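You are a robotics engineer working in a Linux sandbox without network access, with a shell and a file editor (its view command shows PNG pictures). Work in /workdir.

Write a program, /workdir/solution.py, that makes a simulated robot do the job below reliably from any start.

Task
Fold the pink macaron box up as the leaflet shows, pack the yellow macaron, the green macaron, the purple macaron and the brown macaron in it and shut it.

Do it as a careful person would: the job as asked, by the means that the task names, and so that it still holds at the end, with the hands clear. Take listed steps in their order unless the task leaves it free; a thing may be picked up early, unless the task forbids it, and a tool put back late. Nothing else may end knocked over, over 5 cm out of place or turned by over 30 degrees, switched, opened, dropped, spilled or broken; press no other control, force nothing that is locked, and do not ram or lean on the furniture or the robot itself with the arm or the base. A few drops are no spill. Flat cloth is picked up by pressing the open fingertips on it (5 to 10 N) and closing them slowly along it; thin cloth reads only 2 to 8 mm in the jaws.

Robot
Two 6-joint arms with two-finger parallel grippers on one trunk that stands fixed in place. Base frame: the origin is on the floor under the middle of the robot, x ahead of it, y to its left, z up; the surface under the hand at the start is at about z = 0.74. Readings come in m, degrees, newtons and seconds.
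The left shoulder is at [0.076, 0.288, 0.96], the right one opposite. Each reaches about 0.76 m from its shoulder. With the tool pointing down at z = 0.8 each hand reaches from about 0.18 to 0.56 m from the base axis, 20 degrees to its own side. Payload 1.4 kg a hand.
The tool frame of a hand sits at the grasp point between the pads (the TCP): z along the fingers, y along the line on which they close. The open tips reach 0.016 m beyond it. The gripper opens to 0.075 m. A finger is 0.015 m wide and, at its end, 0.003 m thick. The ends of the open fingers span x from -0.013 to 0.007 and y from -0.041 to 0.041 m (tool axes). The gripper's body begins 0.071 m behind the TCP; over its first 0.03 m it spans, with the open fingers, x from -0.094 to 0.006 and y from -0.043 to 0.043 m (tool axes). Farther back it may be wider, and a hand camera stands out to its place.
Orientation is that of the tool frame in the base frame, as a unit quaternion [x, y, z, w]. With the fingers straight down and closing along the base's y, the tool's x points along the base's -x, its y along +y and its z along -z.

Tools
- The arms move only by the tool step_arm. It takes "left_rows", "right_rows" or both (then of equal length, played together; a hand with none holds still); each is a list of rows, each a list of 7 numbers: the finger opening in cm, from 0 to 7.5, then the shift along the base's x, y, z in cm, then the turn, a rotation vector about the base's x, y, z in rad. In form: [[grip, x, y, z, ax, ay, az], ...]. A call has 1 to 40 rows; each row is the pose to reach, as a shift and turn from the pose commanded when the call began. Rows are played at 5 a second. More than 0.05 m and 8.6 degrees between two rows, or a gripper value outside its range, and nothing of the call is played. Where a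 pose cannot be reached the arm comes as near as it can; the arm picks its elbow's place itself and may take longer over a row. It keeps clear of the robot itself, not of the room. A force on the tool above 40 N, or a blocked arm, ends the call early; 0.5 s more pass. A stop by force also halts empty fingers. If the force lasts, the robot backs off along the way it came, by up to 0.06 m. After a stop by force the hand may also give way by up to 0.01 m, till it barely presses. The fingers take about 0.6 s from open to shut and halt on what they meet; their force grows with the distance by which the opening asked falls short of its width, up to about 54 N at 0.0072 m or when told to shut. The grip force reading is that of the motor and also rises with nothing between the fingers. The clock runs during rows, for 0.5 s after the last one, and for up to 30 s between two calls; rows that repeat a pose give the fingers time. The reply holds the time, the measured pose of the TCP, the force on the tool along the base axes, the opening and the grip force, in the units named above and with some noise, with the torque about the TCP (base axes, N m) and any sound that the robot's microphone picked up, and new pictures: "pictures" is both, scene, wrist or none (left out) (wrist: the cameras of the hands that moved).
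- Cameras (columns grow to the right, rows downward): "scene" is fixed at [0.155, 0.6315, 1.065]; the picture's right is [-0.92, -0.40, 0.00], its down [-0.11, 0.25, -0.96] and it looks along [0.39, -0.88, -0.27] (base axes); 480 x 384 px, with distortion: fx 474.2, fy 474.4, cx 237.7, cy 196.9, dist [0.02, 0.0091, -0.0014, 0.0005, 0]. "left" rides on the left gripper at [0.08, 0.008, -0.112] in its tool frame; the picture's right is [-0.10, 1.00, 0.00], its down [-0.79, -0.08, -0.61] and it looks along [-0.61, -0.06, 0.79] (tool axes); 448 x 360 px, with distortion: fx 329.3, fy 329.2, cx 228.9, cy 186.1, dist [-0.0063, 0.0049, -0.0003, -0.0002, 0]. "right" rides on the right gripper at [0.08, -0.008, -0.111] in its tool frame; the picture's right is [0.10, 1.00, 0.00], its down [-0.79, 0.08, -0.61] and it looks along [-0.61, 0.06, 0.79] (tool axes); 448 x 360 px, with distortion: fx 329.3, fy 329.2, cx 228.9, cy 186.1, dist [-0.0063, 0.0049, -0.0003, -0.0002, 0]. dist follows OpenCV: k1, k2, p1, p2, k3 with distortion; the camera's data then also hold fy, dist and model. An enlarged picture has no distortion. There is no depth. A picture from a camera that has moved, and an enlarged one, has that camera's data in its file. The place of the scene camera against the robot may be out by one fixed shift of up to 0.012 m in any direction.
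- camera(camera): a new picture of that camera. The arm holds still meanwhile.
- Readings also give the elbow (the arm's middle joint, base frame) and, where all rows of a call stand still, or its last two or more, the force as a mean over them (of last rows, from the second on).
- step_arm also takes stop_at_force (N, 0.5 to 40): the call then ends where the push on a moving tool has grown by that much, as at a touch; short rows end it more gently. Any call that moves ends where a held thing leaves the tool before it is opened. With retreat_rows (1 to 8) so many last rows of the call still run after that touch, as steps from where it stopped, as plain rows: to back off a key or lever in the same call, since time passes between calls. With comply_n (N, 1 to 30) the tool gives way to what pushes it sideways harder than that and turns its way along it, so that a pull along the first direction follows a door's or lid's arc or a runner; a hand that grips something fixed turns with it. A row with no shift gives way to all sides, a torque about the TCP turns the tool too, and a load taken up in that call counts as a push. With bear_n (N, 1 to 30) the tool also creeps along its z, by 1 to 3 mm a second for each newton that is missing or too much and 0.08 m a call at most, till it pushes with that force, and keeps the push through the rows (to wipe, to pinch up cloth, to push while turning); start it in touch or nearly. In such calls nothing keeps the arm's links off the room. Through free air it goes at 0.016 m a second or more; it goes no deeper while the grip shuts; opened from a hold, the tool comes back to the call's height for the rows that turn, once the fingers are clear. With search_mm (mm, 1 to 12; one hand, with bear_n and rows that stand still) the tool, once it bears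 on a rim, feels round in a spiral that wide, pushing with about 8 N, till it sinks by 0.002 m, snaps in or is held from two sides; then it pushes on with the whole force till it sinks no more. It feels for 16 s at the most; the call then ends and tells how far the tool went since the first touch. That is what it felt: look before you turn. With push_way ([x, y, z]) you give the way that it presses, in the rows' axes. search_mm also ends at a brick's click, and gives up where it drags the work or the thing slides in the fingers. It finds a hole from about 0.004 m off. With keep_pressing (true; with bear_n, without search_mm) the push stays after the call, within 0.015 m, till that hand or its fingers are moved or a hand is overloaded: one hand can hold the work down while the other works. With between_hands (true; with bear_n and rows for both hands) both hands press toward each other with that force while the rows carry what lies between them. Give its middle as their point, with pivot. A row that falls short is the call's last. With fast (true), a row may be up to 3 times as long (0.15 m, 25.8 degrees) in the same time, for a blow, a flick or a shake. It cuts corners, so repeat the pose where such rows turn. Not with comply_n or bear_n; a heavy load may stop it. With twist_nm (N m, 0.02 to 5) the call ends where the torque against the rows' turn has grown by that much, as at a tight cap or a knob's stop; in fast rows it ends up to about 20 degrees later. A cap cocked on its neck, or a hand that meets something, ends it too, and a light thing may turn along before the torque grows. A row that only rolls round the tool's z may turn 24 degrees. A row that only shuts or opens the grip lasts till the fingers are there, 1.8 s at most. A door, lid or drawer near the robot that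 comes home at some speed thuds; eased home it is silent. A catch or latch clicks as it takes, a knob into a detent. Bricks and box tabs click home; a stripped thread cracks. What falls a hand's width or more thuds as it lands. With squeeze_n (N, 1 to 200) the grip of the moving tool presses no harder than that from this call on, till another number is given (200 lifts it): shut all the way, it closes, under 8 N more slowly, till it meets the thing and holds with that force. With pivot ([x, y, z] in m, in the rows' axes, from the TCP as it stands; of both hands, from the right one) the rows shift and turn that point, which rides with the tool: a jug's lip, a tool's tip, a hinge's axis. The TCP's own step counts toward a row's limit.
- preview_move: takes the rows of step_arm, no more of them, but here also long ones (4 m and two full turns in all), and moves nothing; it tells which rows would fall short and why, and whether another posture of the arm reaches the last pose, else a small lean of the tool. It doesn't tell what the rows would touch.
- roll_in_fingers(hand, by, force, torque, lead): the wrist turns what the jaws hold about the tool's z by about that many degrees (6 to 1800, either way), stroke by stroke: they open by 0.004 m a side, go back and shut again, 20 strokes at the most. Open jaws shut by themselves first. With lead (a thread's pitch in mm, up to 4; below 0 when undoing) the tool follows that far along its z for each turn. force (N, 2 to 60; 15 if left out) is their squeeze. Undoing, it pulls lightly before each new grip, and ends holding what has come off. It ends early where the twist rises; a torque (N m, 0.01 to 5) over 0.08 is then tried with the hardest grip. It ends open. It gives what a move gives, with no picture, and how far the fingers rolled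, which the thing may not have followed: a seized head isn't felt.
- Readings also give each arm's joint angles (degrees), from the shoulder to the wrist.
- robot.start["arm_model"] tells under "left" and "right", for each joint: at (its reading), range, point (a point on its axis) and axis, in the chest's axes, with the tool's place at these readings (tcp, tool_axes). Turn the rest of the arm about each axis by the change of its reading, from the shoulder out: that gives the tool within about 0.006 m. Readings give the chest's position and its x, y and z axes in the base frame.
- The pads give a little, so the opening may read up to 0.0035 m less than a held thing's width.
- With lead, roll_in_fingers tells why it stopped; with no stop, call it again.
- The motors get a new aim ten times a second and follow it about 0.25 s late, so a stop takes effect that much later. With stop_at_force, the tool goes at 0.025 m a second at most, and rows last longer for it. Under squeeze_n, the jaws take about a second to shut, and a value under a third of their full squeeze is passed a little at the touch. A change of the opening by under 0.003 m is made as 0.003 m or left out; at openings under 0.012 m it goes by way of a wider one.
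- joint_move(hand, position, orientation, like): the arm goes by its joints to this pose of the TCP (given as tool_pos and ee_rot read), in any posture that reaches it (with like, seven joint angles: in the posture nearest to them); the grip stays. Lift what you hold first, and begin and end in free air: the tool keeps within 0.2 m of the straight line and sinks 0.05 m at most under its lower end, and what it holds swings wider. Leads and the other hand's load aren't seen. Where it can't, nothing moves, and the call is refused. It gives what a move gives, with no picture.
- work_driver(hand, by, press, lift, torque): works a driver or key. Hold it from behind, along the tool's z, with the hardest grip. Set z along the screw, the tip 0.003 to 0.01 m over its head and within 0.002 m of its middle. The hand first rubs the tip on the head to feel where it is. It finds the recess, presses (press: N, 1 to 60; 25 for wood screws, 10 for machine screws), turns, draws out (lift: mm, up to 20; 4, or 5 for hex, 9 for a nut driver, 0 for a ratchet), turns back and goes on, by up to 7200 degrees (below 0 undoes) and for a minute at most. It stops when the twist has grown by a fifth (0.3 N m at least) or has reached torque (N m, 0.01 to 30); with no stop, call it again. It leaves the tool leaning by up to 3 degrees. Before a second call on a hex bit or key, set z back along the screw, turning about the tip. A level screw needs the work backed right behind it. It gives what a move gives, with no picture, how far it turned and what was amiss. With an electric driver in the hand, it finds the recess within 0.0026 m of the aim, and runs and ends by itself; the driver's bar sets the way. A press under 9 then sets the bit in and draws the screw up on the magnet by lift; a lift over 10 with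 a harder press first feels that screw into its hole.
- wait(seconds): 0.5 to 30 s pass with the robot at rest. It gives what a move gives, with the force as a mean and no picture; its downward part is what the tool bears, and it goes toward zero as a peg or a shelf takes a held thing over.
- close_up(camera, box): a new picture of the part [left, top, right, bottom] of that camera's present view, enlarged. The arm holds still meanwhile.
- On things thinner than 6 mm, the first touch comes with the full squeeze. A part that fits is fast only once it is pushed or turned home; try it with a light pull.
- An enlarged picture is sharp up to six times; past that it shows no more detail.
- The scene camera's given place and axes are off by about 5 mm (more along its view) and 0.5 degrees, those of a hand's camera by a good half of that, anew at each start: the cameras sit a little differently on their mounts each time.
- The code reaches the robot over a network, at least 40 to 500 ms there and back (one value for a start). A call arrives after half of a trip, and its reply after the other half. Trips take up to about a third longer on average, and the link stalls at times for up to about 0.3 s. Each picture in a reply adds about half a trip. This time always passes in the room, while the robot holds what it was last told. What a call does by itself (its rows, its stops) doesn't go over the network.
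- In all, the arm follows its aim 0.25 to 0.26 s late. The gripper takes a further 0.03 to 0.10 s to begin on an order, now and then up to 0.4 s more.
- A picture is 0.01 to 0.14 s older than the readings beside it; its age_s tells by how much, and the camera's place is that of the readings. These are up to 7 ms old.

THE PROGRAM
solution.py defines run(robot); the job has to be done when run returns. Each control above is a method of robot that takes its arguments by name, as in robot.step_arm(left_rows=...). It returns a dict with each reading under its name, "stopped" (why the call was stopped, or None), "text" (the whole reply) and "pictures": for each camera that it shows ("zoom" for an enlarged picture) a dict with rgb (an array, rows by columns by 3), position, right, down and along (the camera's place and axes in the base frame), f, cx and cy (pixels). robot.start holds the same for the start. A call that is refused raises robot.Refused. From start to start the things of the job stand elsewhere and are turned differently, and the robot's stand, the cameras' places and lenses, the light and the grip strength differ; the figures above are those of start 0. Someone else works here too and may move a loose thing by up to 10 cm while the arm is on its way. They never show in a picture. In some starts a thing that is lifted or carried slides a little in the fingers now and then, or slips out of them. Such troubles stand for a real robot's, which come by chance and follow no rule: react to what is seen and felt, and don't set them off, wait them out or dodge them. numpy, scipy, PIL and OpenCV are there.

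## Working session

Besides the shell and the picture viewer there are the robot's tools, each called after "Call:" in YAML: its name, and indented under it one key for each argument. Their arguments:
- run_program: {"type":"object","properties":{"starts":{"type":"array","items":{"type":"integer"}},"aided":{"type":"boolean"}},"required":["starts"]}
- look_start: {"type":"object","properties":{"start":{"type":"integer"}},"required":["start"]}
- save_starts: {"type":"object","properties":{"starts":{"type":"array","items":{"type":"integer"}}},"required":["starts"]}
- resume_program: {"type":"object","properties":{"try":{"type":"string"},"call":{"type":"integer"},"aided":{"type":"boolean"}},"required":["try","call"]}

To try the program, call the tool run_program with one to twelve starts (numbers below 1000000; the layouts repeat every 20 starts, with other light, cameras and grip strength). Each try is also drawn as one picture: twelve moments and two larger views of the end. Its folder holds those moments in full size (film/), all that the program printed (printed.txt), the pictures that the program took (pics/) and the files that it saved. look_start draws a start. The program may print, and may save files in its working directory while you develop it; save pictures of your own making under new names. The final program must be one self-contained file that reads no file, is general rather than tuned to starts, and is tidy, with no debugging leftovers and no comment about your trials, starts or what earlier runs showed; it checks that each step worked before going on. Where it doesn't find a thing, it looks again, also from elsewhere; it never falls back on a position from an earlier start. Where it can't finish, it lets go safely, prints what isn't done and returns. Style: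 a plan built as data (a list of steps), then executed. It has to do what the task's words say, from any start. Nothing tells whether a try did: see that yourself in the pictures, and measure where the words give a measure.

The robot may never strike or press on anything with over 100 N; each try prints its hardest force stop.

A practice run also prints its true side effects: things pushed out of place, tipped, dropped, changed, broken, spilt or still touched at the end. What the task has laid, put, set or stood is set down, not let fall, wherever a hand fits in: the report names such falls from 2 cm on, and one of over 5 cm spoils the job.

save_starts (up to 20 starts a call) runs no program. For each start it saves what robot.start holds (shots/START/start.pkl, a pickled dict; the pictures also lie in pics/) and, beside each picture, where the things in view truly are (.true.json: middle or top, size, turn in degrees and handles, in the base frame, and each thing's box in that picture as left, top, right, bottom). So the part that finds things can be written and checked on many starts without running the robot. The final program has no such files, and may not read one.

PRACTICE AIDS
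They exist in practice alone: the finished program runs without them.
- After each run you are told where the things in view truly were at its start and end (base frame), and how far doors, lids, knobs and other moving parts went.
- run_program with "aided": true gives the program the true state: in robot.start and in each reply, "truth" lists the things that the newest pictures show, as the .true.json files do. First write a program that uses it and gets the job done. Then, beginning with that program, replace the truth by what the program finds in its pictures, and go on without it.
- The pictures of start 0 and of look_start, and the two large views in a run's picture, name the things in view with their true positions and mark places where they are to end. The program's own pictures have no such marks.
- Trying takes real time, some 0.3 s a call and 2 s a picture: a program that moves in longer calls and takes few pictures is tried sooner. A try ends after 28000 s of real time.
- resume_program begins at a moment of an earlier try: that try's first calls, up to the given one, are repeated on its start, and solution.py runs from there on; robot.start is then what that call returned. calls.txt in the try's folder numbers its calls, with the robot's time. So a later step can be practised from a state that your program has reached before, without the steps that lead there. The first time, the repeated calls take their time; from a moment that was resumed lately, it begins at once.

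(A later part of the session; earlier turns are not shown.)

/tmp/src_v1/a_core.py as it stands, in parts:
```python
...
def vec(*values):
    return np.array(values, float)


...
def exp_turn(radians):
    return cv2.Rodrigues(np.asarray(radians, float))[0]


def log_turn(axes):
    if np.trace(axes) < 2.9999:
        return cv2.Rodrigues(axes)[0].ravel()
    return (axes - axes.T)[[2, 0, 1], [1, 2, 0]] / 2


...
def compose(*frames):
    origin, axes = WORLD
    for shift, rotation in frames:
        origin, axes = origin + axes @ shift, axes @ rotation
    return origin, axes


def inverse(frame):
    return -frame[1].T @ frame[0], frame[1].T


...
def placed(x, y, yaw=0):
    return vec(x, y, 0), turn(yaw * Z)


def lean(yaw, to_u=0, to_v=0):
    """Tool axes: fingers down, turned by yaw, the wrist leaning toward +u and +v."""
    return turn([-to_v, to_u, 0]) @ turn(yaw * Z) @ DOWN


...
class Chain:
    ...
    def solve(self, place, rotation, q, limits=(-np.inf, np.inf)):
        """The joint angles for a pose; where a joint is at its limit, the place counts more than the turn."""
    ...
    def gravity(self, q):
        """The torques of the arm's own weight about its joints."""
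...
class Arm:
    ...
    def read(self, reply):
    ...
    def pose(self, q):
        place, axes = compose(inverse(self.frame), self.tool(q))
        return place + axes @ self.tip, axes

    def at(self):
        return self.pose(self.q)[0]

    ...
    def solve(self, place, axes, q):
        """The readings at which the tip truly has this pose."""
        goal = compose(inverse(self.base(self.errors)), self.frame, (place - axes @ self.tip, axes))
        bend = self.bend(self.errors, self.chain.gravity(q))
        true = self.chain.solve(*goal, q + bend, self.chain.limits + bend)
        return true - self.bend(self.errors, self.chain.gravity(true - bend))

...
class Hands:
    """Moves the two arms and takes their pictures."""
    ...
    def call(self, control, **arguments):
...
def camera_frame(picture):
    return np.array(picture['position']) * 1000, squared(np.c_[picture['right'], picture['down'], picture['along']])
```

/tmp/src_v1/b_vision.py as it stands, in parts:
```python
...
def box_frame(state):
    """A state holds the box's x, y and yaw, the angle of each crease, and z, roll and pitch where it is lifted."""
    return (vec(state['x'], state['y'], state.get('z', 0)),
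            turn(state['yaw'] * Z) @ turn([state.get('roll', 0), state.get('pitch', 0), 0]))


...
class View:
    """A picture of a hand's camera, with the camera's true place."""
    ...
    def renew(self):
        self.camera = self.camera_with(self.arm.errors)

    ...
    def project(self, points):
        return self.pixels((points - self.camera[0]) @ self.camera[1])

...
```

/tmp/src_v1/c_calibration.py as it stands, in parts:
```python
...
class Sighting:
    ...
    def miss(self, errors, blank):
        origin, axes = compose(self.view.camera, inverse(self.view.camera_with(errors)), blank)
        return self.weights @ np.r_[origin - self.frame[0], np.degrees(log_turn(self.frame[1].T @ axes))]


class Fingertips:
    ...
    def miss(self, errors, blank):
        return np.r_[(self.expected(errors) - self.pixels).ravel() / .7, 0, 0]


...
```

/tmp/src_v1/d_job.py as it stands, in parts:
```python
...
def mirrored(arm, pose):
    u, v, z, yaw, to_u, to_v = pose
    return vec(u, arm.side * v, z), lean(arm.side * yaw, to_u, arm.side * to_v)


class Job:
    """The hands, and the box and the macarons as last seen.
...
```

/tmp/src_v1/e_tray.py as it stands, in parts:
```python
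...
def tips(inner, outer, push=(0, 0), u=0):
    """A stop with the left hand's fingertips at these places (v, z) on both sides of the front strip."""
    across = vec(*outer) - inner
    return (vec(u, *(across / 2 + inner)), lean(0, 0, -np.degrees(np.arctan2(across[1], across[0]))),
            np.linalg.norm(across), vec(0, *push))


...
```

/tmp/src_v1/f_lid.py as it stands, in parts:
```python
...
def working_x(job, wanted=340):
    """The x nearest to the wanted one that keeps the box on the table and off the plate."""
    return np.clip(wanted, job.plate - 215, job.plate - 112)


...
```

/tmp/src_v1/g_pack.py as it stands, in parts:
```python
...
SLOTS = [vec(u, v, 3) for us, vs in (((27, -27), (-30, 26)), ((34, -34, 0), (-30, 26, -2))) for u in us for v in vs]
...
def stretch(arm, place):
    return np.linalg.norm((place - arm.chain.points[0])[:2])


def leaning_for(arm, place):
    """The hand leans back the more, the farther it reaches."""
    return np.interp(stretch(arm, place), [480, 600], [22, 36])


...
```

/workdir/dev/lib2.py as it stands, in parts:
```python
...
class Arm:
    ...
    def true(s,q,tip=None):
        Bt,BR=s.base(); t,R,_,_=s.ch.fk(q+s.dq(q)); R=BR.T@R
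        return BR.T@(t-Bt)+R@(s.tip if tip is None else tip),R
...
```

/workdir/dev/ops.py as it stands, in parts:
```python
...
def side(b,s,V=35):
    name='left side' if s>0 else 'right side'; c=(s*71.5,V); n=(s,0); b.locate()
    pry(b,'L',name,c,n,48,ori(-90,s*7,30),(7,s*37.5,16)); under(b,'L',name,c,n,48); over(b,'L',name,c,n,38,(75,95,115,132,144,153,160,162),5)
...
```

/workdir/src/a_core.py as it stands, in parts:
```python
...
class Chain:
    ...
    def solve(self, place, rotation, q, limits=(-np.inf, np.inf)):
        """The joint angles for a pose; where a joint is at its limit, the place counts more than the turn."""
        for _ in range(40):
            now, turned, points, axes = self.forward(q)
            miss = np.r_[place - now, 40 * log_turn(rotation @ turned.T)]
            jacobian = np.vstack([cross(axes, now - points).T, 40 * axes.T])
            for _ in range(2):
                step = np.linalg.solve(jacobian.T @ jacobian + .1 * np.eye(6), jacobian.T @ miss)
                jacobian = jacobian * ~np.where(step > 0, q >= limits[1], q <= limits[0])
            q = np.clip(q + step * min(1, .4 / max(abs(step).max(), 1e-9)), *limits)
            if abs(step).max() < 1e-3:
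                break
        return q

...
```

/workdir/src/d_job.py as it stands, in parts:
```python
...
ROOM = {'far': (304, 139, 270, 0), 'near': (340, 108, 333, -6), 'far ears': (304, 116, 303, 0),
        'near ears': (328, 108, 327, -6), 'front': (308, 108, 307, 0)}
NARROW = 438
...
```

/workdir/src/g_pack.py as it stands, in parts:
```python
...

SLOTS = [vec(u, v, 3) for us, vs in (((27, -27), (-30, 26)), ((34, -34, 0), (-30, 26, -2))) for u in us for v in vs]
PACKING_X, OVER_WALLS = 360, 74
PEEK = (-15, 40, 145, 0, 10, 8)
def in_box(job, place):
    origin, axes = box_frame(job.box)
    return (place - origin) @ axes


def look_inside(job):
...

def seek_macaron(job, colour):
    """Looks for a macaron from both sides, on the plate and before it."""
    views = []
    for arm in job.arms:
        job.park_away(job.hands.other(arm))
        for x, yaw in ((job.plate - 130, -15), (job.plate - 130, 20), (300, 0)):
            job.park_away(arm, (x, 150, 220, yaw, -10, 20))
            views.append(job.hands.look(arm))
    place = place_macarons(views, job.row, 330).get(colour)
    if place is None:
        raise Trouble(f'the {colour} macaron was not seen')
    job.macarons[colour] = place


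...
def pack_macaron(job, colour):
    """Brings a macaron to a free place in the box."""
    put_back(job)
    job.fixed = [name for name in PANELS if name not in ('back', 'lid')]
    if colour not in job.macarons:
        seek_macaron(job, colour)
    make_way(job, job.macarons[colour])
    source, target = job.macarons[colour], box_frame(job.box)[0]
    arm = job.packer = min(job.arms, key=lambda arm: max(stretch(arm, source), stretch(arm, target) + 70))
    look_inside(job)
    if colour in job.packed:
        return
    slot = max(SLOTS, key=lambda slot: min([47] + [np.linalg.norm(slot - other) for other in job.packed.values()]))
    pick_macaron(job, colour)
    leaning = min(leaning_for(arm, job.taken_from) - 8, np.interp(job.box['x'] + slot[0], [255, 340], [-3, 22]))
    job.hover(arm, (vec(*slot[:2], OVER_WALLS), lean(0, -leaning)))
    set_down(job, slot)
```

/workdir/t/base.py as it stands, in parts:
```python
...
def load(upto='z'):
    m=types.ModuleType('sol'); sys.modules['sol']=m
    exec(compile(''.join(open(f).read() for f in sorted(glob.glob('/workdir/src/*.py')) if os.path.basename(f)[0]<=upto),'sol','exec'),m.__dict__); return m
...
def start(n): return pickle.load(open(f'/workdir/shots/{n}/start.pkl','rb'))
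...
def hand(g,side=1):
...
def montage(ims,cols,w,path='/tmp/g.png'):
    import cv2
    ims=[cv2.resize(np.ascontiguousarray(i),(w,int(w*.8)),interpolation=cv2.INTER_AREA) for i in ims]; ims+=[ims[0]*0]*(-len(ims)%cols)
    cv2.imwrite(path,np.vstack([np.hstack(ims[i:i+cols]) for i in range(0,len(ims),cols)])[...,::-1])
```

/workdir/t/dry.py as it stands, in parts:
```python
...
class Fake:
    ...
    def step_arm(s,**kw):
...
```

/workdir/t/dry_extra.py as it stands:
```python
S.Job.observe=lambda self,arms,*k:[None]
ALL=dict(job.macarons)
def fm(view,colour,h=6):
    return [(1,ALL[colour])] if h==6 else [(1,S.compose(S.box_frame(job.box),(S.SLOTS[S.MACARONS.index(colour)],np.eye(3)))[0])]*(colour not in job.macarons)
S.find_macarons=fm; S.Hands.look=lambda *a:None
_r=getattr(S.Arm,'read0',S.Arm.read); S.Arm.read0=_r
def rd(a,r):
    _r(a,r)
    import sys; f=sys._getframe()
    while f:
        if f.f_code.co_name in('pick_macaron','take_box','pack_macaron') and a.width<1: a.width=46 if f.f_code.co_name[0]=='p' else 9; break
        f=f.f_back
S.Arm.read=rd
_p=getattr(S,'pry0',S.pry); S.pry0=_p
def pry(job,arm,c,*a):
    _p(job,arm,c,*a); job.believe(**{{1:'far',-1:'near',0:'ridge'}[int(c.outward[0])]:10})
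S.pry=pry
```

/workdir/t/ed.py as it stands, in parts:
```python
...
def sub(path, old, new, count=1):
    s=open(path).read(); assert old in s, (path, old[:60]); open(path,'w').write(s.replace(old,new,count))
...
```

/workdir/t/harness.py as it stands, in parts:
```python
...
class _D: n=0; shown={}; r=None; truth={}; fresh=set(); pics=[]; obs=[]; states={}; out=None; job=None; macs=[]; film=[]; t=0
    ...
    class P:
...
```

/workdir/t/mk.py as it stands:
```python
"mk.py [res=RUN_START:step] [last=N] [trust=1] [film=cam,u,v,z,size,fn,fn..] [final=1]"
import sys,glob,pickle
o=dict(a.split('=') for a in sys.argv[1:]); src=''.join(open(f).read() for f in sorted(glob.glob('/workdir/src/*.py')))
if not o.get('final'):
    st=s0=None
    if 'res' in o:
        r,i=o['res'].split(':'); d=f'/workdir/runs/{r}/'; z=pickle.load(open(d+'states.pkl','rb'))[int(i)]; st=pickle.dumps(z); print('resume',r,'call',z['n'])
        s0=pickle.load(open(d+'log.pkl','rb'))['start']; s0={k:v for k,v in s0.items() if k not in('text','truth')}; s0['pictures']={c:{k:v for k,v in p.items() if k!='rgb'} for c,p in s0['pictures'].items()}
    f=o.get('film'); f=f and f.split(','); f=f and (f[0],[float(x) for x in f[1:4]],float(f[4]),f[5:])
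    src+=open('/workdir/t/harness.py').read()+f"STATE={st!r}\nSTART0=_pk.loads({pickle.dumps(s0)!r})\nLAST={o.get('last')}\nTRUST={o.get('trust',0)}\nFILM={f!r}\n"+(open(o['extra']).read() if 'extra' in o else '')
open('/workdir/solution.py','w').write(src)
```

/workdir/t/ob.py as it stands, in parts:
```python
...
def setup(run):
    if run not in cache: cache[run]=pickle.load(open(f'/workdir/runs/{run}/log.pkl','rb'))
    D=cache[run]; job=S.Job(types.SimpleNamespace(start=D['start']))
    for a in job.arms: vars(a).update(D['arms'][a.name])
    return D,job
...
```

```bash
cd /workdir/t; cat dry.py | head -60; cat > /tmp/c.py <<'E'
import sys; sys.path.insert(0,'/workdir/t')
from base import *
S=load()
def clear(P,c=(420,295),r=14,h=54):
    d=np.linalg.norm(P[:,:2]-c,axis=1)-r; z=P[:,2]-h
    k=np.where((d<0)&(z<0),np.maximum(d,z),np.hypot(np.maximum(d,0),np.maximum(z,0))); i=k.argmin(); return k[i],i
stops=[((150,125),(190,85)),((125,88),(160,30)),((105,84),(125,14)),((85,88),(112,25)),((90,94),(110,23)),((70,98),(95,29)),((56,99),(80,31)),((52,84),(80,31))]
for bx,by in((308,20),(315,20),(320,25),(315,0),(315,-10)):
    out=[]
    for a,b in stops:
        p,R,g,_=S.tips(a,b); H,nf=hand(g); P=(H-[0,0,16])@R.T+p+[bx,by,0]; c,i=clear(P); out.append('%.0f'%c+str(H[i].round()))
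    print(bx,by,*out)
E
python3 /tmp/c.py
```

```text
"dry.py layout.. : kinematic margins per step"
from base import *
from scipy.spatial import cKDTree
S=load(); Rot=S.Rotation; J=S.JOINTS
class Fake:
    class Refused(Exception): pass
    def __init__(s,n):
        s.start=start(n); s.ch={h:S.Chain(s.start['arm_model'][h],np.array(s.start['chest position'])) for h in('left','right')}; s.q={h:c.rest.copy() for h,c in s.ch.items()}; s.g={h:75 for h in s.ch}; s.bad={}; s.n=0
    def reply(s):
        r=dict(text='',stopped=None)
        for h,c in s.ch.items():
            t,R=c.forward(s.q[h])[:2]; r.update({h+'_tool_pos':t/1000,h+'_ee_rot':Rot.from_matrix(R).as_quat(),h+'_force':[0,0,0],h+'_moment':[0,0,0],h+'_joint angles':np.insert(np.degrees(s.q[h]),2,0),h+'_grip_width':s.g[h]/1000,h+'_grasp_force':0})
        return r
    def check(s,miss):
        C={};Lk={};o={'reach':5.5-miss}
        def put(k,v): o[k]=min(o.get(k,999),v)
        for a in s.job.arms:
            h=a.name; q=s.q[h]; t,R,P,A=s.ch[h].forward(q); X,nf=hand(s.g[h],a.side); W=X@R.T+t
            put('plat'+h[0],np.hypot(np.maximum(W[:,0]-146,0),np.maximum(W[:,2]-844,0)).min()-20)
            l=[P[2],P[3],t+R@[-42.5,0,-167],t+R@[-42.5,0,-131]]; Lk[h]=np.vstack([x+(y-x)*np.linspace(0,1,12)[:,None] for x,y in zip(l,l[1:])])
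            t,R=a.tool(a.aim if 0 else q); C[h]=W=X@R.T+t; put('low'+h[0],W[nf:,2].min()-15)
            m=np.minimum(np.degrees(q)-LIM[:,0],LIM[:,1]-np.degrees(q)); put('J%d'%(m.argmin()+1)+h[0],m.min()-5); put('elbow'+h[0],160-np.degrees(q[2]))
            put('leaf'+h[0],(s.job.plate+75+.3*W[:,2]-W[:,0])[W[:,2]<230].min(initial=99)-3)
        o['hands']=cKDTree(C['left']).query(C['right'])[0].min()-8; o['links']=np.linalg.norm(Lk['left'][:,None]-Lk['right'],axis=2).min()-142
        f=sys._getframe()
        while f.f_code.co_name not in('move_both',): f=f.f_back
        while f.f_code.co_name in('move','move_both','track','touch'): f=f.f_back
        if f.f_code.co_name in('park','rise','hover_over','steer','pick_macaron','set_down','carry_box') or f.f_code.co_name=='raise_back' and 0:
            key=tuple(s.job.box.items())
            if key!=s.__dict__.get('key'):
                fr=S.panel_frames(s.job.box,S.box_frame(s.job.box)); s.key=key; s.tree=cKDTree(np.vstack([boxpts(p.corners.min(0),p.corners.max(0),7)@fr[n][1].T+fr[n][0] for n,p in S.PANELS.items() if n!='floor']))
            for h,W in C.items():
                W=W[W[:,2]>60]; o['card'+h[0]]=s.tree.query(W)[0].min()-8 if not(h=='left' and (s.job.carrying or f.f_code.co_name=='rise') or s.job.holder and s.job.holder.name==h) else 99
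        for k,v in o.items():
            if v<min(5,s.bad.get(k,(99,))[0]): s.bad[k]=(int(np.floor(v)),f.f_code.co_name+':%d'%(f.f_lineno-f.f_code.co_firstlineno))
    def step_arm(s,**kw):
        s.n+=1; T0={h:c.forward(s.q[h])[:2] for h,c in s.ch.items()}; n=max(len(kw.get(h+'_rows',[])) for h in s.ch); last=None
        for i in range(n):
            miss=0
            for h,c in s.ch.items():
                if h+'_rows' in kw:
                    r=np.array(kw[h+'_rows'][i]); p=T0[h][0]+r[1:4]*10; s.q[h]=c.solve(p,S.exp_turn(r[4:])@T0[h][1],s.q[h]); s.g[h]=r[0]*10
            qq=np.r_[s.q['left'],s.q['right']]
            if last is None or i==n-1 or abs(qq-last).max()>.05: s.check(0); last=qq
        return s.reply()
    def __getattr__(s,k):
        def f(**kw): s.n+=1; return s.reply()
        return f
def dry(n,only=None):
    f=Fake(n); job=f.job=S.Job(f); x,y,yaw,mx,my=LAY[n]; job.plate=mx-35
    ys=sorted(t['centre'][1]*1000 for g in glob.glob(f'/workdir/shots/{n}/pics/*.true.json') for t in json.load(open(g))['things'] if t['name']=='macaron')
    job.macarons={c:S.vec(mx,ys[-1]-80*i,6) for i,c in enumerate(S.MACARONS)}
    S.Job.observe=lambda *a,**k:[None]
    def touch(self,arm,p,n=0): self.move(arm,(p-5*S.Z,)); return p[2]-5
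    S.Job.touch=touch; S.Arm.felt=lambda a:(a.push,a.aimed()); S.Arm.at=lambda a:a.aimed()
    if os.path.exists('/workdir/t/dry_extra.py'): exec(open('/workdir/t/dry_extra.py').read(),dict(S=S,np=np,job=job))
    for a in job.arms: f.q[a.name]=q=a.solve(*S.mirrored(a,S.HOME),a.q); a.q=q; a.settle(q)
    job.believe(x=x,y=y,yaw=yaw); out=[]
    for i,st in list(enumerate(S.build_plan()))[1:]:
        if only and i>=only[1]: break
308 20 65[-91.  50. -51.] 20[-94.  56. -71.] 26[ -94.   43. -101.] 42[ -94.   43. -101.] 40[ -94.   43. -101.] 57[ -94.   43. -101.] 67[ -65.   20. -165.] 76[ -94.   43. -101.]
315 20 64[-83.  48. -44.] 17[-94.  56. -71.] 23[ -94.   43. -101.] 40[ -94.   43. -101.] 38[ -94.   43. -101.] 55[ -94.   43. -101.] 63[ -55.   27. -175.] 75[ -94.   43. -101.]
320 25 61[-75.  46. -38.] 11[-94.  56. -71.] 17[ -94.   43. -101.] 35[ -94.   43. -101.] 32[ -94.   43. -101.] 50[ -94.   43. -101.] 58[ -55.   27. -165.] 70[ -94.   43. -101.]
315 0 70[-91.  50. -51.] 34[ -94.   43. -101.] 36[ -65.   20. -155.] 60[ -94.   43. -101.] 45[ -65.   20. -165.] 64[ -55.   27. -175.] 68[ -55.   27. -185.] 88[ -55.   27. -175.]
315 -10 75[-91.  50. -51.] 40[ -94.   43. -101.] 37[ -65.   20. -165.] 66[ -55.   27. -165.] 47[ -65.   20. -175.] 67[ -55.   27. -185.] 71[ -55.   27. -195.] 92[ -55.   27. -185.]
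```

```bash
cd /workdir; grep "==" runs/104_start101/log.txt | cut -c1-45 | tr '\n' ';'; grep -c . runs/104_start101/calls.txt; grep -n "OBS" runs/104_start101/log.txt | wc -l; python3 - <<'E'
import sys; sys.path.insert(0,'/workdir/t')
from ob import *
D,job=setup('104_start101'); ims=[]
for p in D['pics']:
    a=job.left if p['arm']=='left' else job.right
    v=S.View.__new__(S.View); v.arm,v.picture=a,p; v.q=a.chain.solve(*S.compose(S.camera_frame(p),S.inverse(a.mount)),p['q']); v.torques=a.chain.gravity(v.q); v.renew()
    c=S.vec(423,295,40); px=v.project(c[None])[0]; d=(c-v.camera[0])@v.camera[1][:,2]
    if d>50 and 20<px[0]<428 and 20<px[1]<340:
        k=50*330/d; M=np.array([[80/k,0,80-px[0]*80/k],[0,80/k,64-px[1]*80/k]]); im=cv2.warpAffine(p['rgb'],M,(160,128)); cv2.drawMarker(im,(80,64),(255,0,0),0,8); cv2.putText(im,str(p['n']),(2,12),0,.45,(0,0,255)); ims.append(im)
print(len(ims)); montage(ims[:48],8,160)
E
```

```text
0 == 0 find the blank and the macarons t=0;44 == 1 make room to fold t=65;66 == 2 fold the far side up t=106;194 == 3 fold the near side up t=327;304 == 4 fold the near back ear in t=516;316 == 5 fold the far back ear in t=547;390 == 6 fold the far front ear in t=682;416 == 7 fold the near front ear in t=740;469 == 8 raise the front wall t=842;513 == 9 crease the top of the front wall t=9;524 == 10 set the far side upright t=954;524 == 11 set the near side upright t=954;524 == 12 roll the inner wall into its slots ;539 == 13 seat the front wall t=985;552 == 14 raise the back wall t=1014;576 == 15 bend the far wing of the lid t=1063;592 == 16 bend the near wing of the lid t=110;608 == 17 bend the tuck flap t=1142;621 == 18 crease the far wing t=1171;648 == 19 crease the near wing t=1218;662 == 20 let the lid go t=1241;671 == 21 raise the back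 wall again t=1258;695 == 22 seat the front wall again t=1308;709 == 23 pack the yellow macaron t=1336;758 == 24 pack the green macaron t=1420;794 == 25 pack the purple macaron t=1478;830 == 26 pack the brown macaron t=1537;879 == 27 shut the lid t=1621;911 == 28 press the lid home t=1692;911
62
36
```

View /tmp/g.png

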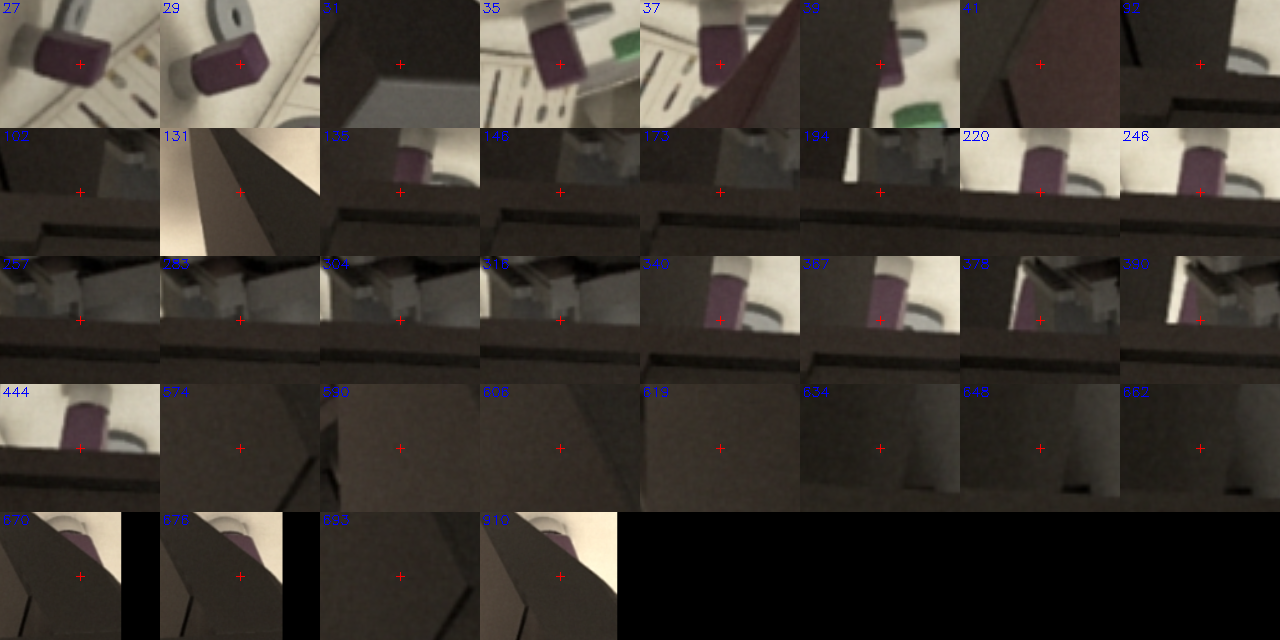

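```bash
cd /workdir/t; cat > /tmp/extra_obj.py <<'E'
_OTH={}
_truth0=_truth
def _truth(r):
    _truth0(r)
    for t in r.get('truth') or []:
        if 'macaron' in t['name']: continue
        c=np.array(t['centre'])*1000
        if t['name'] not in _OTH and t['name']=='roller handle': print(_D.n,'first',c)
        o=_OTH.setdefault(t['name'],c)
        if np.linalg.norm(c-o)>1.1: print(_D.n,getattr(_D,'step',0),'MOVED',t['name'],o,c); _OTH[t['name']]=c
_mv2=Hands.move_both
def _move2(self,stops,**kw):
    _mv2(self,stops,**kw)
    if self.left in stops and self.left.at()[2]<110: self.call('camera',camera='scene')
Hands.move_both=_move2
E
python3 mk.py res=104_start101:9 last=14 extra=/tmp/extra_obj.py
```

```text
resume 104_start101 call 513
```

Call:
resume_program:
  try: "104_start101"
  call: 513
  aided: true

```text
start 101: the program ran to its end; ended at 1159 s after 166 calls; force stops 1, the hardest at 40 N; side effects: none; picture: runs/105_start101/film.png
truly, at the start (base frame, m): pink macaron box middle [0.269, -0.062, 0.741], turned 170.0 degrees; macaron middle [0.442, 0.027, 0.757], turned 91.0 degrees; pink macaron box inside top [0.268, -0.064, 0.743], turned 170.0 degrees; macaron middle [0.444, -0.053, 0.757], turned 131.0 degrees; macaron middle [0.445, -0.133, 0.757], turned 171.0 degrees; macaron middle [0.446, -0.213, 0.757], turned -149.0 degrees; pink macaron box wall top middle [0.292, 0.064, 0.741], turned to -0.0 degrees (shut 90.0, open 0.0); pink macaron box front wall middle [0.287, 0.037, 0.741], turned to -0.0 degrees (shut 90.0, open 0.0); pink macaron box inner wall middle [0.297, 0.09, 0.741], turned to 0.0 degrees (shut 90.0, open 0.0); pink macaron box left lid wing middle [0.317, -0.274, 0.741], turned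 to 0.0 degrees (shut 90.0, open 0.0); pink macaron box left back ear middle [0.345, -0.178, 0.741], turned to 0.0 degrees (shut 90.0, open 0.0); pink macaron box lid middle [0.234, -0.256, 0.741], turned to 0.0 degrees (shut 90.0, open 0.0); pink macaron box left front ear middle [0.381, 0.021, 0.741], turned to -0.0 degrees (shut 90.0, open 0.0); pink macaron box back wall middle [0.251, -0.162, 0.741], turned to -0.0 degrees (shut 90.0, open 0.0); pink macaron box lid flap middle [0.217, -0.345, 0.741], turned to 0.0 degrees (shut 90.0, open 0.0); pink macaron box left side middle [0.363, -0.08, 0.741], turned to -0.0 degrees (shut 90.0, open 0.0)
truly, at the end (base frame, m): pink macaron box middle [0.309, 0.024, 0.742], turned 179.0 degrees; macaron middle [0.464, 0.029, 0.757], turned 91.0 degrees; pink macaron box inside top [0.309, 0.022, 0.743], turned 179.0 degrees; macaron middle [0.466, -0.051, 0.757], turned 131.0 degrees; macaron middle [0.467, -0.131, 0.757], turned 171.0 degrees; macaron middle [0.468, -0.211, 0.757], turned -149.0 degrees; pink macaron box wall top middle [0.311, 0.098, 0.789], turned to 93.1 degrees (shut 90.0, open 0.0); pink macaron box front wall middle [0.311, 0.101, 0.766], turned to 89.4 degrees (shut 90.0, open 0.0); pink macaron box right front ear middle [0.269, 0.098, 0.765], turned to 89.6 degrees (shut 90.0, open 0.0); pink macaron box inner wall middle [0.311, 0.094, 0.765], turned to 86.0 degrees (shut 90.0, open 0.0); pink macaron box left front ear middle [0.353, 0.097, 0.766], turned to 89.6 degrees (shut 90.0, open 0.0); pink macaron box right side middle [0.238, 0.026, 0.766], turned to 90.2 degrees (shut 90.0, open 0.0); pink macaron box left side middle [0.381, 0.023, 0.766], turned to 89.7 degrees (shut 90.0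, open 0.0); ribbed ring middle [0.325, 0.295, 0.747], turned -90.0 degrees; roller handle middle [0.419, 0.293, 0.767], turned -90.0 degrees; pink macaron box right back ear middle [0.263, -0.05, 0.765], turned to 85.6 degrees (shut 90.0, open 0.0)
truly, parts that move: pink macaron box wall top turns from 90 (shut) to 0 (open) degrees: -0 at the start, -0.1 to 98 on the way, 93.1 at the end; pink macaron box front wall turns from 90 (shut) to 0 (open) degrees: -0 at the start, -0.1 to 90.5 on the way, 89.4 at the end; pink macaron box inner wall turns from 90 (shut) to 0 (open) degrees: 0 at the start, -0.9 to 110.5 on the way, 86 at the end; pink macaron box left lid wing turns from 90 (shut) to 0 (open) degrees: 0 at the start, 0 to 0.2 on the way, 0.1 at the end; pink macaron box left back ear turns from 90 (shut) to 0 (open) degrees: 0 at the start, -70.7 to 167.5 on the way, 81.1 at the end; pink macaron box lid turns from 90 (shut) to 0 (open) degrees: 0 at the start, -0.2 to 0 on the way, 0 at the end; pink macaron box left front ear turns from 90 (shut) to 0 (open) degrees: -0 at the start, -65.5 to 166.4 on the way, 89.6 at the end; pink macaron box back wall turns from 90 (shut) to 0 (open) degrees: -0 at the start, -0.1 to 0.3 on the way, -0.1 at the end
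667 first [419. 293. 767.]
 | x=309 y=24 yaw=-1 rid=93 fro=89 inn=86 fbe~81 ffe=90 far=90 nfe=90 nea=90 nbe~86
```

```bash
cd /workdir; cat > solution.py <<'E'
def run(robot):
    robot.step_arm(left_rows=[[7.5,0,0,2*k,0,0,0] for k in range(1,6)])
    for c in ('scene','left','right'):
        r=robot.camera(camera=c)
        print(c,[(t['name'],t['centre']) for t in r['truth'] if 'handle' in t['name']])
E
```

```text
(no output)
```

Call:
resume_program:
  try: "104_start101"
  call: 513
  aided: true

```text
start 101: the program ran to its end; ended at 928 s after 4 calls; force stops 0; side effects: mac box is still touched; picture: runs/106_start101/film.png
truly, at the start (base frame, m): pink macaron box middle [0.269, -0.062, 0.741], turned 170.0 degrees; macaron middle [0.442, 0.027, 0.757], turned 91.0 degrees; pink macaron box inside top [0.268, -0.064, 0.743], turned 170.0 degrees; macaron middle [0.444, -0.053, 0.757], turned 131.0 degrees; macaron middle [0.445, -0.133, 0.757], turned 171.0 degrees; macaron middle [0.446, -0.213, 0.757], turned -149.0 degrees; pink macaron box wall top middle [0.292, 0.064, 0.741], turned to -0.0 degrees (shut 90.0, open 0.0); pink macaron box front wall middle [0.287, 0.037, 0.741], turned to -0.0 degrees (shut 90.0, open 0.0); pink macaron box inner wall middle [0.297, 0.09, 0.741], turned to 0.0 degrees (shut 90.0, open 0.0); pink macaron box left lid wing middle [0.317, -0.274, 0.741], turned to 0.0 degrees (shut 90.0, open 0.0); pink macaron box left back ear middle [0.345, -0.178, 0.741], turned to 0.0 degrees (shut 90.0, open 0.0); pink macaron box lid middle [0.234, -0.256, 0.741], turned to 0.0 degrees (shut 90.0, open 0.0); pink macaron box left front ear middle [0.381, 0.021, 0.741], turned to -0.0 degrees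 (shut 90.0, open 0.0); pink macaron box back wall middle [0.251, -0.162, 0.741], turned to -0.0 degrees (shut 90.0, open 0.0); pink macaron box lid flap middle [0.217, -0.345, 0.741], turned to 0.0 degrees (shut 90.0, open 0.0); pink macaron box left side middle [0.363, -0.08, 0.741], turned to -0.0 degrees (shut 90.0, open 0.0)
truly, at the end (base frame, m): pink macaron box middle [0.325, 0.025, 0.741], turned 173.0 degrees; macaron middle [0.464, 0.029, 0.757], turned 91.0 degrees; pink macaron box inside top [0.325, 0.023, 0.743], turned 173.0 degrees; macaron middle [0.466, -0.051, 0.757], turned 131.0 degrees; macaron middle [0.467, -0.131, 0.757], turned 171.0 degrees; macaron middle [0.468, -0.211, 0.757], turned -149.0 degrees; pink macaron box right back ear middle [0.272, -0.045, 0.765], turned to 85.6 degrees (shut 90.0, open 0.0); pink macaron box right side middle [0.254, 0.033, 0.766], turned to 90.6 degrees (shut 90.0, open 0.0); pink macaron box back wall middle [0.313, -0.075, 0.741], turned to 0.2 degrees (shut 90.0, open 0.0); pink macaron box left back ear middle [0.361, -0.057, 0.766], turned to 81.1 degrees (shut 90.0, open 0.0); pink macaron box left side middle [0.396, 0.017, 0.766], turned to 89.0 degrees (shut 90.0, open 0.0); pink macaron box right front ear middle [0.291, 0.103, 0.765], turned to 88.6 degrees (shut 90.0, open 0.0); pink macaron box left front ear middle [0.375, 0.093, 0.766], turned to 89.8 degrees (shut 90.0, open 0.0); pink macaron box front wall middle [0.336, 0.121, 0.755], turned to 34.2 degrees (shut 90.0, open 0.0); pink macaron box wall top middle [0.338, 0.142, 0.771], turned to 17.9 degrees (shut 90.0, open 0.0); pink macaron box inner wall middle [0.34, 0.157, 0.794], turned to 5.5 degrees (shut 90.0, open 0.0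)
truly, parts that move: pink macaron box wall top turns from 90 (shut) to 0 (open) degrees: -0 at the start, -0 to 17.9 on the way, 17.9 at the end; pink macaron box front wall turns from 90 (shut) to 0 (open) degrees: -0 at the start, -0 to 34.2 on the way, 34.2 at the end; pink macaron box inner wall turns from 90 (shut) to 0 (open) degrees: 0 at the start, 0 to 5.5 on the way, 5.5 at the end; pink macaron box left lid wing turns from 90 (shut) to 0 (open) degrees: 0 at the start, 0 to 0 on the way, 0 at the end; pink macaron box left back ear turns from 90 (shut) to 0 (open) degrees: 0 at the start, 0 to 81.1 on the way, 81.1 at the end; pink macaron box lid turns from 90 (shut) to 0 (open) degrees: 0 at the start, 0 to 0 on the way, 0 at the end; pink macaron box left front ear turns from 90 (shut) to 0 (open) degrees: -0 at the start, -0 to 89.8 on the way, 89.8 at the end; pink macaron box back wall turns from 90 (shut) to 0 (open) degrees: -0 at the start, -0 to 0.2 on the way, 0.2 at the end
scene []
left []
right []
```

```bash
cd /workdir/t; cat >> /tmp/c.py <<'E'
print()
for bx,by,yaw in((325,25,-7),(325,35,-7),(325,45,-9),(325,10,-7),(325,0,-7),(325,-10,-7)):
    out=[]; F=S.placed(bx,by,yaw)
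    for a,b in stops:
        p,R,g,_=S.tips(a,b); H,nf=hand(g); P=((H-[0,0,16])@R.T+p)@F[1].T+F[0]; c,i=clear(P); out.append('%.0f'%c)
    print(bx,by,yaw,*out)
E
python3 /tmp/c.py | tail -6; grep -h "OBS" ../runs/104_start101/log.txt | sed -n '1,32p' | cut -c1-90
```

```text
325 25 -7 61 20 10 41 22 43 48 68
325 35 -7 57 10 8 34 20 40 45 64
325 45 -9 53 3 4 26 16 36 41 59
325 10 -7 69 33 14 46 25 48 53 75
325 0 -7 74 38 16 49 28 51 56 79
325 -10 -7 79 46 18 53 30 54 59 84
92 OBS 0 423 0.94 x=294(288) y=12(12) yaw=-0(-1) 0s
102 OBS 1 146 0.92 x=293(288) y=10(10) yaw=-0(-1) 0s
132 OBS 2 226 0.98 x=284(279) y=8(11) yaw=-5(-6) 0s
135 OBS 3 179 0.93 x=284(279) y=10(11) yaw=-5(-6) 0s
146 OBS 4 130 0.91 x=284(278) y=9(10) yaw=-5(-6) 0s
173 OBS 5 125 0.87 x=278(272) y=6(7) yaw=-8(-9) far=7(9) fbe=-3(0) 0s
194 OBS 6 149 0.76 x=277(271) y=6(7) yaw=-8(-9) ffe=-30(-33) fbe=-32(-34) 0s
220 OBS 7 474 0.89 x=332(326) y=16(16) yaw=-5(-5) ffe=-34(-33) fbe=-31(-34) 0s
246 OBS 8 462 0.92 x=340(334) y=20(21) yaw=-6(-7) fbe=-31(-34) 0s
257 OBS 9 167 0.92 x=341(334) y=19(19) yaw=-6(-7) 0s
283 OBS 10 172 0.84 x=342(336) y=18(18) yaw=-4(-5) ffe=-31(-33) nea=9(10) 0s
304 OBS 11 240 0.89 x=342(337) y=17(18) yaw=-4(-5) ffe=-30(-33) nfe=-39(-37) nbe=-35(-37) 
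316 OBS 12 229 0.83 x=342(337) y=16(17) yaw=-4(-5) ffe=-29(-33) nbe=85(89) 0s
340 OBS 13 516 0.87 x=322(316) y=20(21) yaw=-3(-3) ffe=-32(-33) nbe=84(89) 1s
367 OBS 14 516 0.86 x=318(312) y=21(22) yaw=-1(-2) fbe=-31(-34) nbe=84(89) 0s
378 OBS 15 219 0.84 x=320(313) y=18(19) yaw=-1(-2) nbe=85(89) 0s
390 OBS 16 214 0.80 x=319(313) y=16(19) yaw=-1(-2) fbe=89(89) nbe=88(89) 0s
404 OBS 17 218 0.97 x=319(314) y=21(21) yaw=-1(-2) fbe=89(84) 0s
416 OBS 18 211 0.93 x=318(314) y=22(22) yaw=-1(-2) ffe=92(90) fbe=89(81) 0s
444 OBS 19 489 0.84 x=328(323) y=18(19) yaw=-5(-6) fbe=77(81) nbe=85(89) 1s
457 OBS 20 213 0.93 x=329(324) y=22(22) yaw=-5(-6) fbe=77(81) nbe=85(89) 0s
469 OBS 21 213 0.91 x=331(324) y=25(23) yaw=-5(-6) fbe=77(81) nfe=90(89) 0s
498 OBS 22 165 0.90 x=328(325) y=23(24) yaw=-5(-6) fbe=77(81) nea=88(91) fro=6(1) rid=11(1
513 OBS 23 161 0.91 x=328(325) y=24(25) yaw=-5(-7) fbe=77(81) nea=87(91) nbe=90(86) fro=38
524 OBS 24 173 0.67 x=328(325) y=23(25) yaw=-6(-7) fbe=77(81) nea=87(90) nbe=90(86) fro=30
539 OBS 25 147 0.97 x=327(325) y=23(26) yaw=-6(-7) far=87(90) fbe=77(81) nbe=90(86) rid=84
544 OBS 26 234 0.90 x=330(325) y=24(25) yaw=-6(-7) far=90(90) rid=84(80) inn=96(99) 0s
552 OBS 27 177 0.98 x=329(325) y=24(26) yaw=-6(-7) fbe=83 rid=76(94) inn=104(86) 1s
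557 OBS 28 181 0.96 x=328(325) y=23(26) yaw=-6(-7) rid=76(94) inn=104(86) 0s
559 OBS 29 63 1.00 x=331(325) y=25(26) yaw=-6(-7) fbe=77(81) nbe=90(86) rid=76(94) inn=104
574 OBS 30 237 0.82 x=326(321) y=19(23) yaw=-1(-1) fbe=86(89) nbe=85(89) rid=76(90) inn=10
590 OBS 31 234 0.80 x=325(322) y=90(93) yaw=0(0) fbe=86(89) nbe=84(89) rid=76(90) inn=104(
```

```bash
cd /workdir/t; cat >> /tmp/c.py <<'E'
print()
for bx,by,yaw in((312,20,5),(318,25,2),(322,30,-2),(323,40,-4)):
    out=[]; F=S.placed(bx,by,yaw)
    for a,b in stops:
        p,R,g,_=S.tips(a,b); H,nf=hand(g); P=((H-[0,0,16])@R.T+p)@F[1].T+F[0]; c,i=clear(P); out.append('%.0f'%c)
    print(bx,by,yaw,*out)
E
python3 /tmp/c.py | tail -4
cat > reach.py <<'E'
from base import *
S=load()
def macs(n):
    M=sorted({tuple(t['centre'][:2]) for g in glob.glob(f'/workdir/shots/{1000+n}/pics/*.true.json') for t in json.load(open(g))['things'] if t['name']=='macaron'},key=lambda m:-m[1])
    M=np.array(M)*1000; assert len(M)==4
    return M[::-1] if n==4 else M
job=S.Job(types.SimpleNamespace(start=start(1009)))
def elbow(a,p,R):
    q=a.solve(*S.mirrored(a,S.HOME),a.q); p0,R0=a.pose(q); sw=S.log_turn(R@R0.T)
    for k in np.linspace(0,1,12)[1:]: q=a.solve(p0+(p-p0)*k,S.exp_turn(sw*k)@R0,q)
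    return np.degrees(q[2]),np.linalg.norm(a.pose(q)[0]-p)
def f(e): return '%3.0f'%e[0]+('!%.0f'%e[1] if e[1]>1.5 else '')
if __name__=='__main__':
  for n in range(20):
    M=macs(n)+[24*(n in(1,16)),0]; job.plate=np.median(M[:,0])-35; bx=S.working_x(job,S.PACKING_X); by=None; out=[]
    for i,m in enumerate(M):
        least=-50 if m[0]-bx>135 else 130
        if by is None or m[1]-by<least-25: by=np.clip(min(m[1]-least,*(M[i:,1]+50)),-150,60)
        src=S.vec(*m,6); tg=S.vec(bx,by,0); slot=S.SLOTS[i]; s=''
        pick=min(job.arms,key=lambda a:max(S.stretch(a,src),S.stretch(a,tg)+70))
        for a in job.arms:
            l=S.leaning_for(a,src); l2=min(l-8,np.interp(bx+slot[0],[255,340],[-3,22]))
            e1=min(elbow(a,S.vec(*m,z),S.lean(0,-l)) for z in(12,74)); e2=elbow(a,tg+S.vec(*slot[:2],74),S.lean(0,-l2))
            if a is pick or i<2: s+=(a.name[0].upper() if a is pick else a.name[0])+f(e1)+'/'+f(e2)+' '
        out.append(s)
    print('%2d'%n,'%.0f %.0f'%(bx,by),'| '.join(out))
E
python3 reach.py
```

```text
312 20 5 69 28 31 43 41 55 68 73
318 25 2 63 13 18 34 31 48 62 68
322 30 -2 59 9 15 33 30 48 52 68
323 40 -4 55 3 8 26 22 41 46 61
 0 360 -100 L 74/ 36 r 12!7/117 | L 62/ 70 r 58/108 | R 71/127 | R 79/115 
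 1 322 -150 l 79/ 30!29 R 70/129 | l 64/ 58 R 83/117 | R 97/130 | R105/123 
 2 360 -89 L 77/ 41 r  4!9/116 | L 65/ 74 r 57/106 | R 71/125 | R 79/112 
 3 360 -21 L 82/ 70 r  3!63/104 | L 75/ 90 r  5!3/ 91 | L 63/ 88 | R 73/100 
 4 360 60 L 62/ 99 r 57/ 84 | L 74/108 r  3!11/ 66 | L 81/105 | L 84/114 
 5 360 -58 L 78/ 58 r  3!38/111 | L 70/ 83 r 48/100 | R 67/120 | R 78/106 
 6 360 -70 L 77/ 53 r 28!31/113 | L 67/ 80 r 50/102 | R 67/122 | R 77/110 
 7 337 -148 l 77/ 27!29 R 62/128 | l 64/ 55 R 77/115 | R 91/131 | R102/124 
 8 360 -70 L 67/ 60 r 26!64/113 | L 55/ 80 r  3!11/102 | R 55/122 | R 67/111 
 9 348 -100 L 82/ 26 r 47/120 | l 72/ 69 R 68/109 | R 80/125 | R 91/114 
10 360 -39 L 79/ 65 r  3!44/107 | L 72/ 87 r 35/ 96 | R 62/116 | R 74/104 
11 344 -73 L 88/ 50 r 35/117 | L 77/ 77 r 63/106 | R 77/121 | R 88/109 
12 360 -42 L 71/ 71 r  3!77/108 | L 62/ 88 r  3!17/ 96 | R 50/117 | R 64/105 
13 344 4 L 96/ 80 r  3!51/102 | L 87/ 94 r 36/ 88 | L 76/ 93 | R 78/ 92 
14 360 -120 L 60/ 10 r 13!27/120 | l 35/ 62 R 46/112 | R 63/129 | R 71/121 
15 334 -79 L 88/ 50 r 39/120 | L 77/ 77 r 66/108 | R 80/121 | R 94/111 
16 314 -12 L102/ 83 r 26!30/111 | L 93/ 98 r 52/ 98 | L 79/ 87 | R 90/ 94 
17 338 -139 l 79/ 34!27 R 60/127 | l 66/ 58 R 76/114 | R 89/130 | R100/122 
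18 340 -15 L 95/ 75 r  3!40/107 | L 85/ 91 r 46/ 94 | L 74/ 88 | R 82/ 97 
19 348 -20 L 93/ 71 r 11!36/106 | L 82/ 88 r 47/ 94 | L 72/ 87 | R 80/ 98 
```

```bash
cd /workdir/t; cat ed.py; python3 dry.py 0 1 9 14 16 > /tmp/dry_before.txt 2>&1; python3 - <<'E'
exec(open('/workdir/t/ed.py').read())
sub(A,"""            for _ in range(2):
                step = np.linalg.solve(jacobian.T @ jacobian + .1 * np.eye(6), jacobian.T @ miss)
""","""            damping = (.1 + 150 * np.linalg.norm(miss[:3])) * np.eye(6)
            for _ in range(2):
                step = np.linalg.solve(jacobian.T @ jacobian + damping, jacobian.T @ miss)
""")
sub(D,"'front': (308, 108, 307, 0)}","'front': (308, 108, 307, 5)}")
sub(G,"""SLOTS = [vec(u, v, 3) for us, vs in (((27, -27), (-30, 26)), ((34, -34, 0), (-30, 26, -2))) for u in us for v in vs]
""","""SLOT_GRIDS = ((27, -27), (-30, 26)), ((34, -34, 0), (-30, -2, 26))
""")
sub(G,"""def seek_macaron(job, colour):
""",'''def free_slot(job, arm):
    """A place in the box that is clear of the macarons in it; each hand starts at the far end of its own side."""
    slots = [vec(u, v, 3) for us, vs in SLOT_GRIDS for u in us for v in vs[::-arm.side]]
    return max(slots, key=lambda slot: min([47] + [np.linalg.norm(slot - other) for other in job.packed.values()]))


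def seek_macaron(job, colour):
''')
sub(G,"""    source, target = job.macarons[colour], box_frame(job.box)[0]
    arm = job.packer = min(job.arms, key=lambda arm: max(stretch(arm, source), stretch(arm, target) + 70))
""","""    origin, axes = box_frame(job.box)
    arm = job.packer = min(job.arms, key=lambda arm: max(stretch(arm, job.macarons[colour]),
                                                         stretch(arm, origin + axes @ free_slot(job, arm)) + 85))
""")
sub(G,"""    slot = max(SLOTS, key=lambda slot: min([47] + [np.linalg.norm(slot - other) for other in job.packed.values()]))
""","""    slot = free_slot(job, arm)
""")
s=open('/workdir/t/reach.py').read()
s=s.replace("by=None; out=[]","by=None; out=[]; job.packed={}").replace("slot=S.SLOTS[i]; ","").replace("S.stretch(a,tg)+70","S.stretch(a,tg+S.free_slot(job,a))+85").replace("            l=S.leaning_for","            slot=S.free_slot(job,a); l=S.leaning_for").replace("        out.append(s)","        out.append(s); job.packed[i]=S.free_slot(job,pick)")
open('/workdir/t/reach.py','w').write(s)
E
python3 reach.py; python3 dry.py 0 1 9 14 16 > /tmp/dry_after.txt 2>&1; wc /tmp/dry_*.txt; diff /tmp/dry_before.txt /tmp/dry_after.txt | cut -c1-200 | head -50
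```

```text
import os; os.chdir('/workdir')
def sub(path, old, new, count=1):
    s=open(path).read(); assert old in s, (path, old[:60]); open(path,'w').write(s.replace(old,new,count))
def between(path, a, b, new):
    s=open(path).read(); i=s.index(a); j=s.index(b,i) if b else len(s); open(path,'w').write(s[:i]+new+s[j:])
A,B,C,D,E,F,G,XL,Yp=['src/%s.py'%n for n in('a_core','b_vision','c_calibration','d_job','e_tray','f_lid','g_pack','x_looks','y_plan')]
 0 360 -100 L 74/ 67 r 14/117 | l 62/ 43 R 58/117 | R 71/127 | R 79/115 
 1 322 -150 l 79/ 49 R 70/129 | l 64/ 58 R 83/117 | R 97/130 | R105/123 
 2 360 -89 L 77/ 69 r 14/116 | l 65/ 50 R 57/116 | R 71/125 | R 79/112 
 3 360 -21 L 82/ 87 r 14!2/104 | L 75/ 74 r 14/104 | L 63/103 | R 73/113 
 4 360 60 L 62/110 r 57/ 84 | L 74/ 97 r 14/ 84 | L 81/116 | L 84/103 
 5 360 -58 L 78/ 79 r 14/111 | L 70/ 63 r 48/111 | R 67/120 | R 78/106 
 6 360 -70 L 77/ 76 r 14/113 | l 67/ 60 R 50/113 | R 67/122 | R 77/110 
 7 337 -148 l 77/ 47 R 62/128 | l 64/ 55 R 77/115 | R 91/131 | R102/124 
 8 360 -70 L 67/ 80 r 14!2/113 | L 55/ 60 r 14/113 | R 55/122 | R 67/111 
 9 348 -100 L 82/ 63 r 47/120 | l 72/ 41 R 68/118 | R 80/125 | R 91/114 
10 360 -39 L 79/ 83 r 14!2/107 | L 72/ 70 r 35/107 | R 62/116 | R 74/104 
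11 344 -73 L 88/ 73 r 35/117 | l 77/ 55 R 63/117 | R 77/121 | R 88/109 
12 360 -42 L 71/ 88 r 14!3/108 | L 62/ 71 r 14/108 | R 50/117 | R 64/105 
13 344 4 L 96/ 94 r 14!2/102 | L 87/ 80 r 36/102 | L 76/107 | R 78/106 
14 360 -120 L 60/ 62 r 14/120 | l 35/ 14 R 46/120 | R 63/129 | R 71/121 
15 334 -79 L 88/ 74 r 39/120 | l 77/ 55 R 66/118 | R 80/121 | R 94/111 
16 314 -12 L102/ 98 r 14/111 | L 93/ 83 r 52/111 | L 79/101 | R 90/108 
17 338 -139 l 79/ 51 R 60/127 | l 66/ 58 R 76/114 | R 89/130 | R100/122 
18 340 -15 L 95/ 91 r 14/107 | L 85/ 75 r 46/107 | L 74/102 | R 82/110 
19 348 -20 L 93/ 88 r 14/106 | L 82/ 72 r 47/106 | L 72/102 | R 80/111 
  11   55  452 /tmp/dry_after.txt
  10  120 1029 /tmp/dry_before.txt
  21  175 1481 total
1d0
< LAYOUT 0 (342, -54, 18, 544) calls 517 | 2 fold_side lowl=-4@pry:19 | 3 fold_side lowl=-6@pry:19 | 4 fold_ear lowl=-2@rise:4 | 5 fold_ear lowl=-2@rise:4 | 6 fold_ear lowl=0@rise:4 | 13 seat_front ca
9,10c8,11
<   File "sol", line 1017, in nudge_plate
< TypeError: 'NoneType' object is not subscriptable
---
>   File "sol", line 1717, in pack_macaron
>   File "sol", line 1595, in look_inside
>   File "<string>", line 4, in fm
> AttributeError: module 'sol' has no attribute 'SLOTS'
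```

```bash
cd /workdir/t; cat dry_extra.py; sed -i 's/job.plate=mx-35/job.plate=mx-35; job.row=S.vec(mx,my,6)/' dry.py; sed -i 's/S.SLOTS\[[^]]*\]/S.vec(*[(27,26),(27,-30),(-27,-30),(-27,26)][S.MACARONS.index(c)],3)/' dry_extra.py; cat dry_extra.py; python3 dry.py 1 9 14 16 2>&1 | cut -c1-900
```

```text
S.Job.observe=lambda self,arms,*k:[None]
ALL=dict(job.macarons)
def fm(view,colour,h=6):
    return [(1,ALL[colour])] if h==6 else [(1,S.compose(S.box_frame(job.box),(S.SLOTS[S.MACARONS.index(colour)],np.eye(3)))[0])]*(colour not in job.macarons)
S.find_macarons=fm; S.Hands.look=lambda *a:None
_r=getattr(S.Arm,'read0',S.Arm.read); S.Arm.read0=_r
def rd(a,r):
    _r(a,r)
    import sys; f=sys._getframe()
    while f:
        if f.f_code.co_name in('pick_macaron','take_box','pack_macaron') and a.width<1: a.width=46 if f.f_code.co_name[0]=='p' else 9; break
        f=f.f_back
S.Arm.read=rd
_p=getattr(S,'pry0',S.pry); S.pry0=_p
def pry(job,arm,c,*a):
    _p(job,arm,c,*a); job.believe(**{{1:'far',-1:'near',0:'ridge'}[int(c.outward[0])]:10})
S.pry=pry
S.Job.observe=lambda self,arms,*k:[None]
ALL=dict(job.macarons)
def fm(view,colour,h=6):
    return [(1,ALL[colour])] if h==6 else [(1,S.compose(S.box_frame(job.box),(S.vec(*[(27,26),(27,-30),(-27,-30),(-27,26)][S.MACARONS.index(c)],3),np.eye(3)))[0])]*(colour not in job.macarons)
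S.find_macarons=fm; S.Hands.look=lambda *a:None
_r=getattr(S.Arm,'read0',S.Arm.read); S.Arm.read0=_r
def rd(a,r):
    _r(a,r)
    import sys; f=sys._getframe()
    while f:
        if f.f_code.co_name in('pick_macaron','take_box','pack_macaron') and a.width<1: a.width=46 if f.f_code.co_name[0]=='p' else 9; break
        f=f.f_back
S.Arm.read=rd
_p=getattr(S,'pry0',S.pry); S.pry0=_p
def pry(job,arm,c,*a):
    _p(job,arm,c,*a); job.believe(**{{1:'far',-1:'near',0:'ridge'}[int(c.outward[0])]:10})
S.pry=pry
Traceback (most recent call last):
  File "/workdir/t/dry.py", line 72, in <module>
    if '-' not in n: dry(int(n),only and only[0])
                     ~~~^^^^^^^^^^^^^^^^^^^^^^^^^
  File "/workdir/t/dry.py", line 66, in dry
    try: st.act(job); st.look(job)
         ~~~~~~^^^^^
  File "sol", line 1717, in pack_macaron
  File "sol", line 1595, in look_inside
  File "<string>", line 4, in fm
NameError: name 'c' is not defined
```

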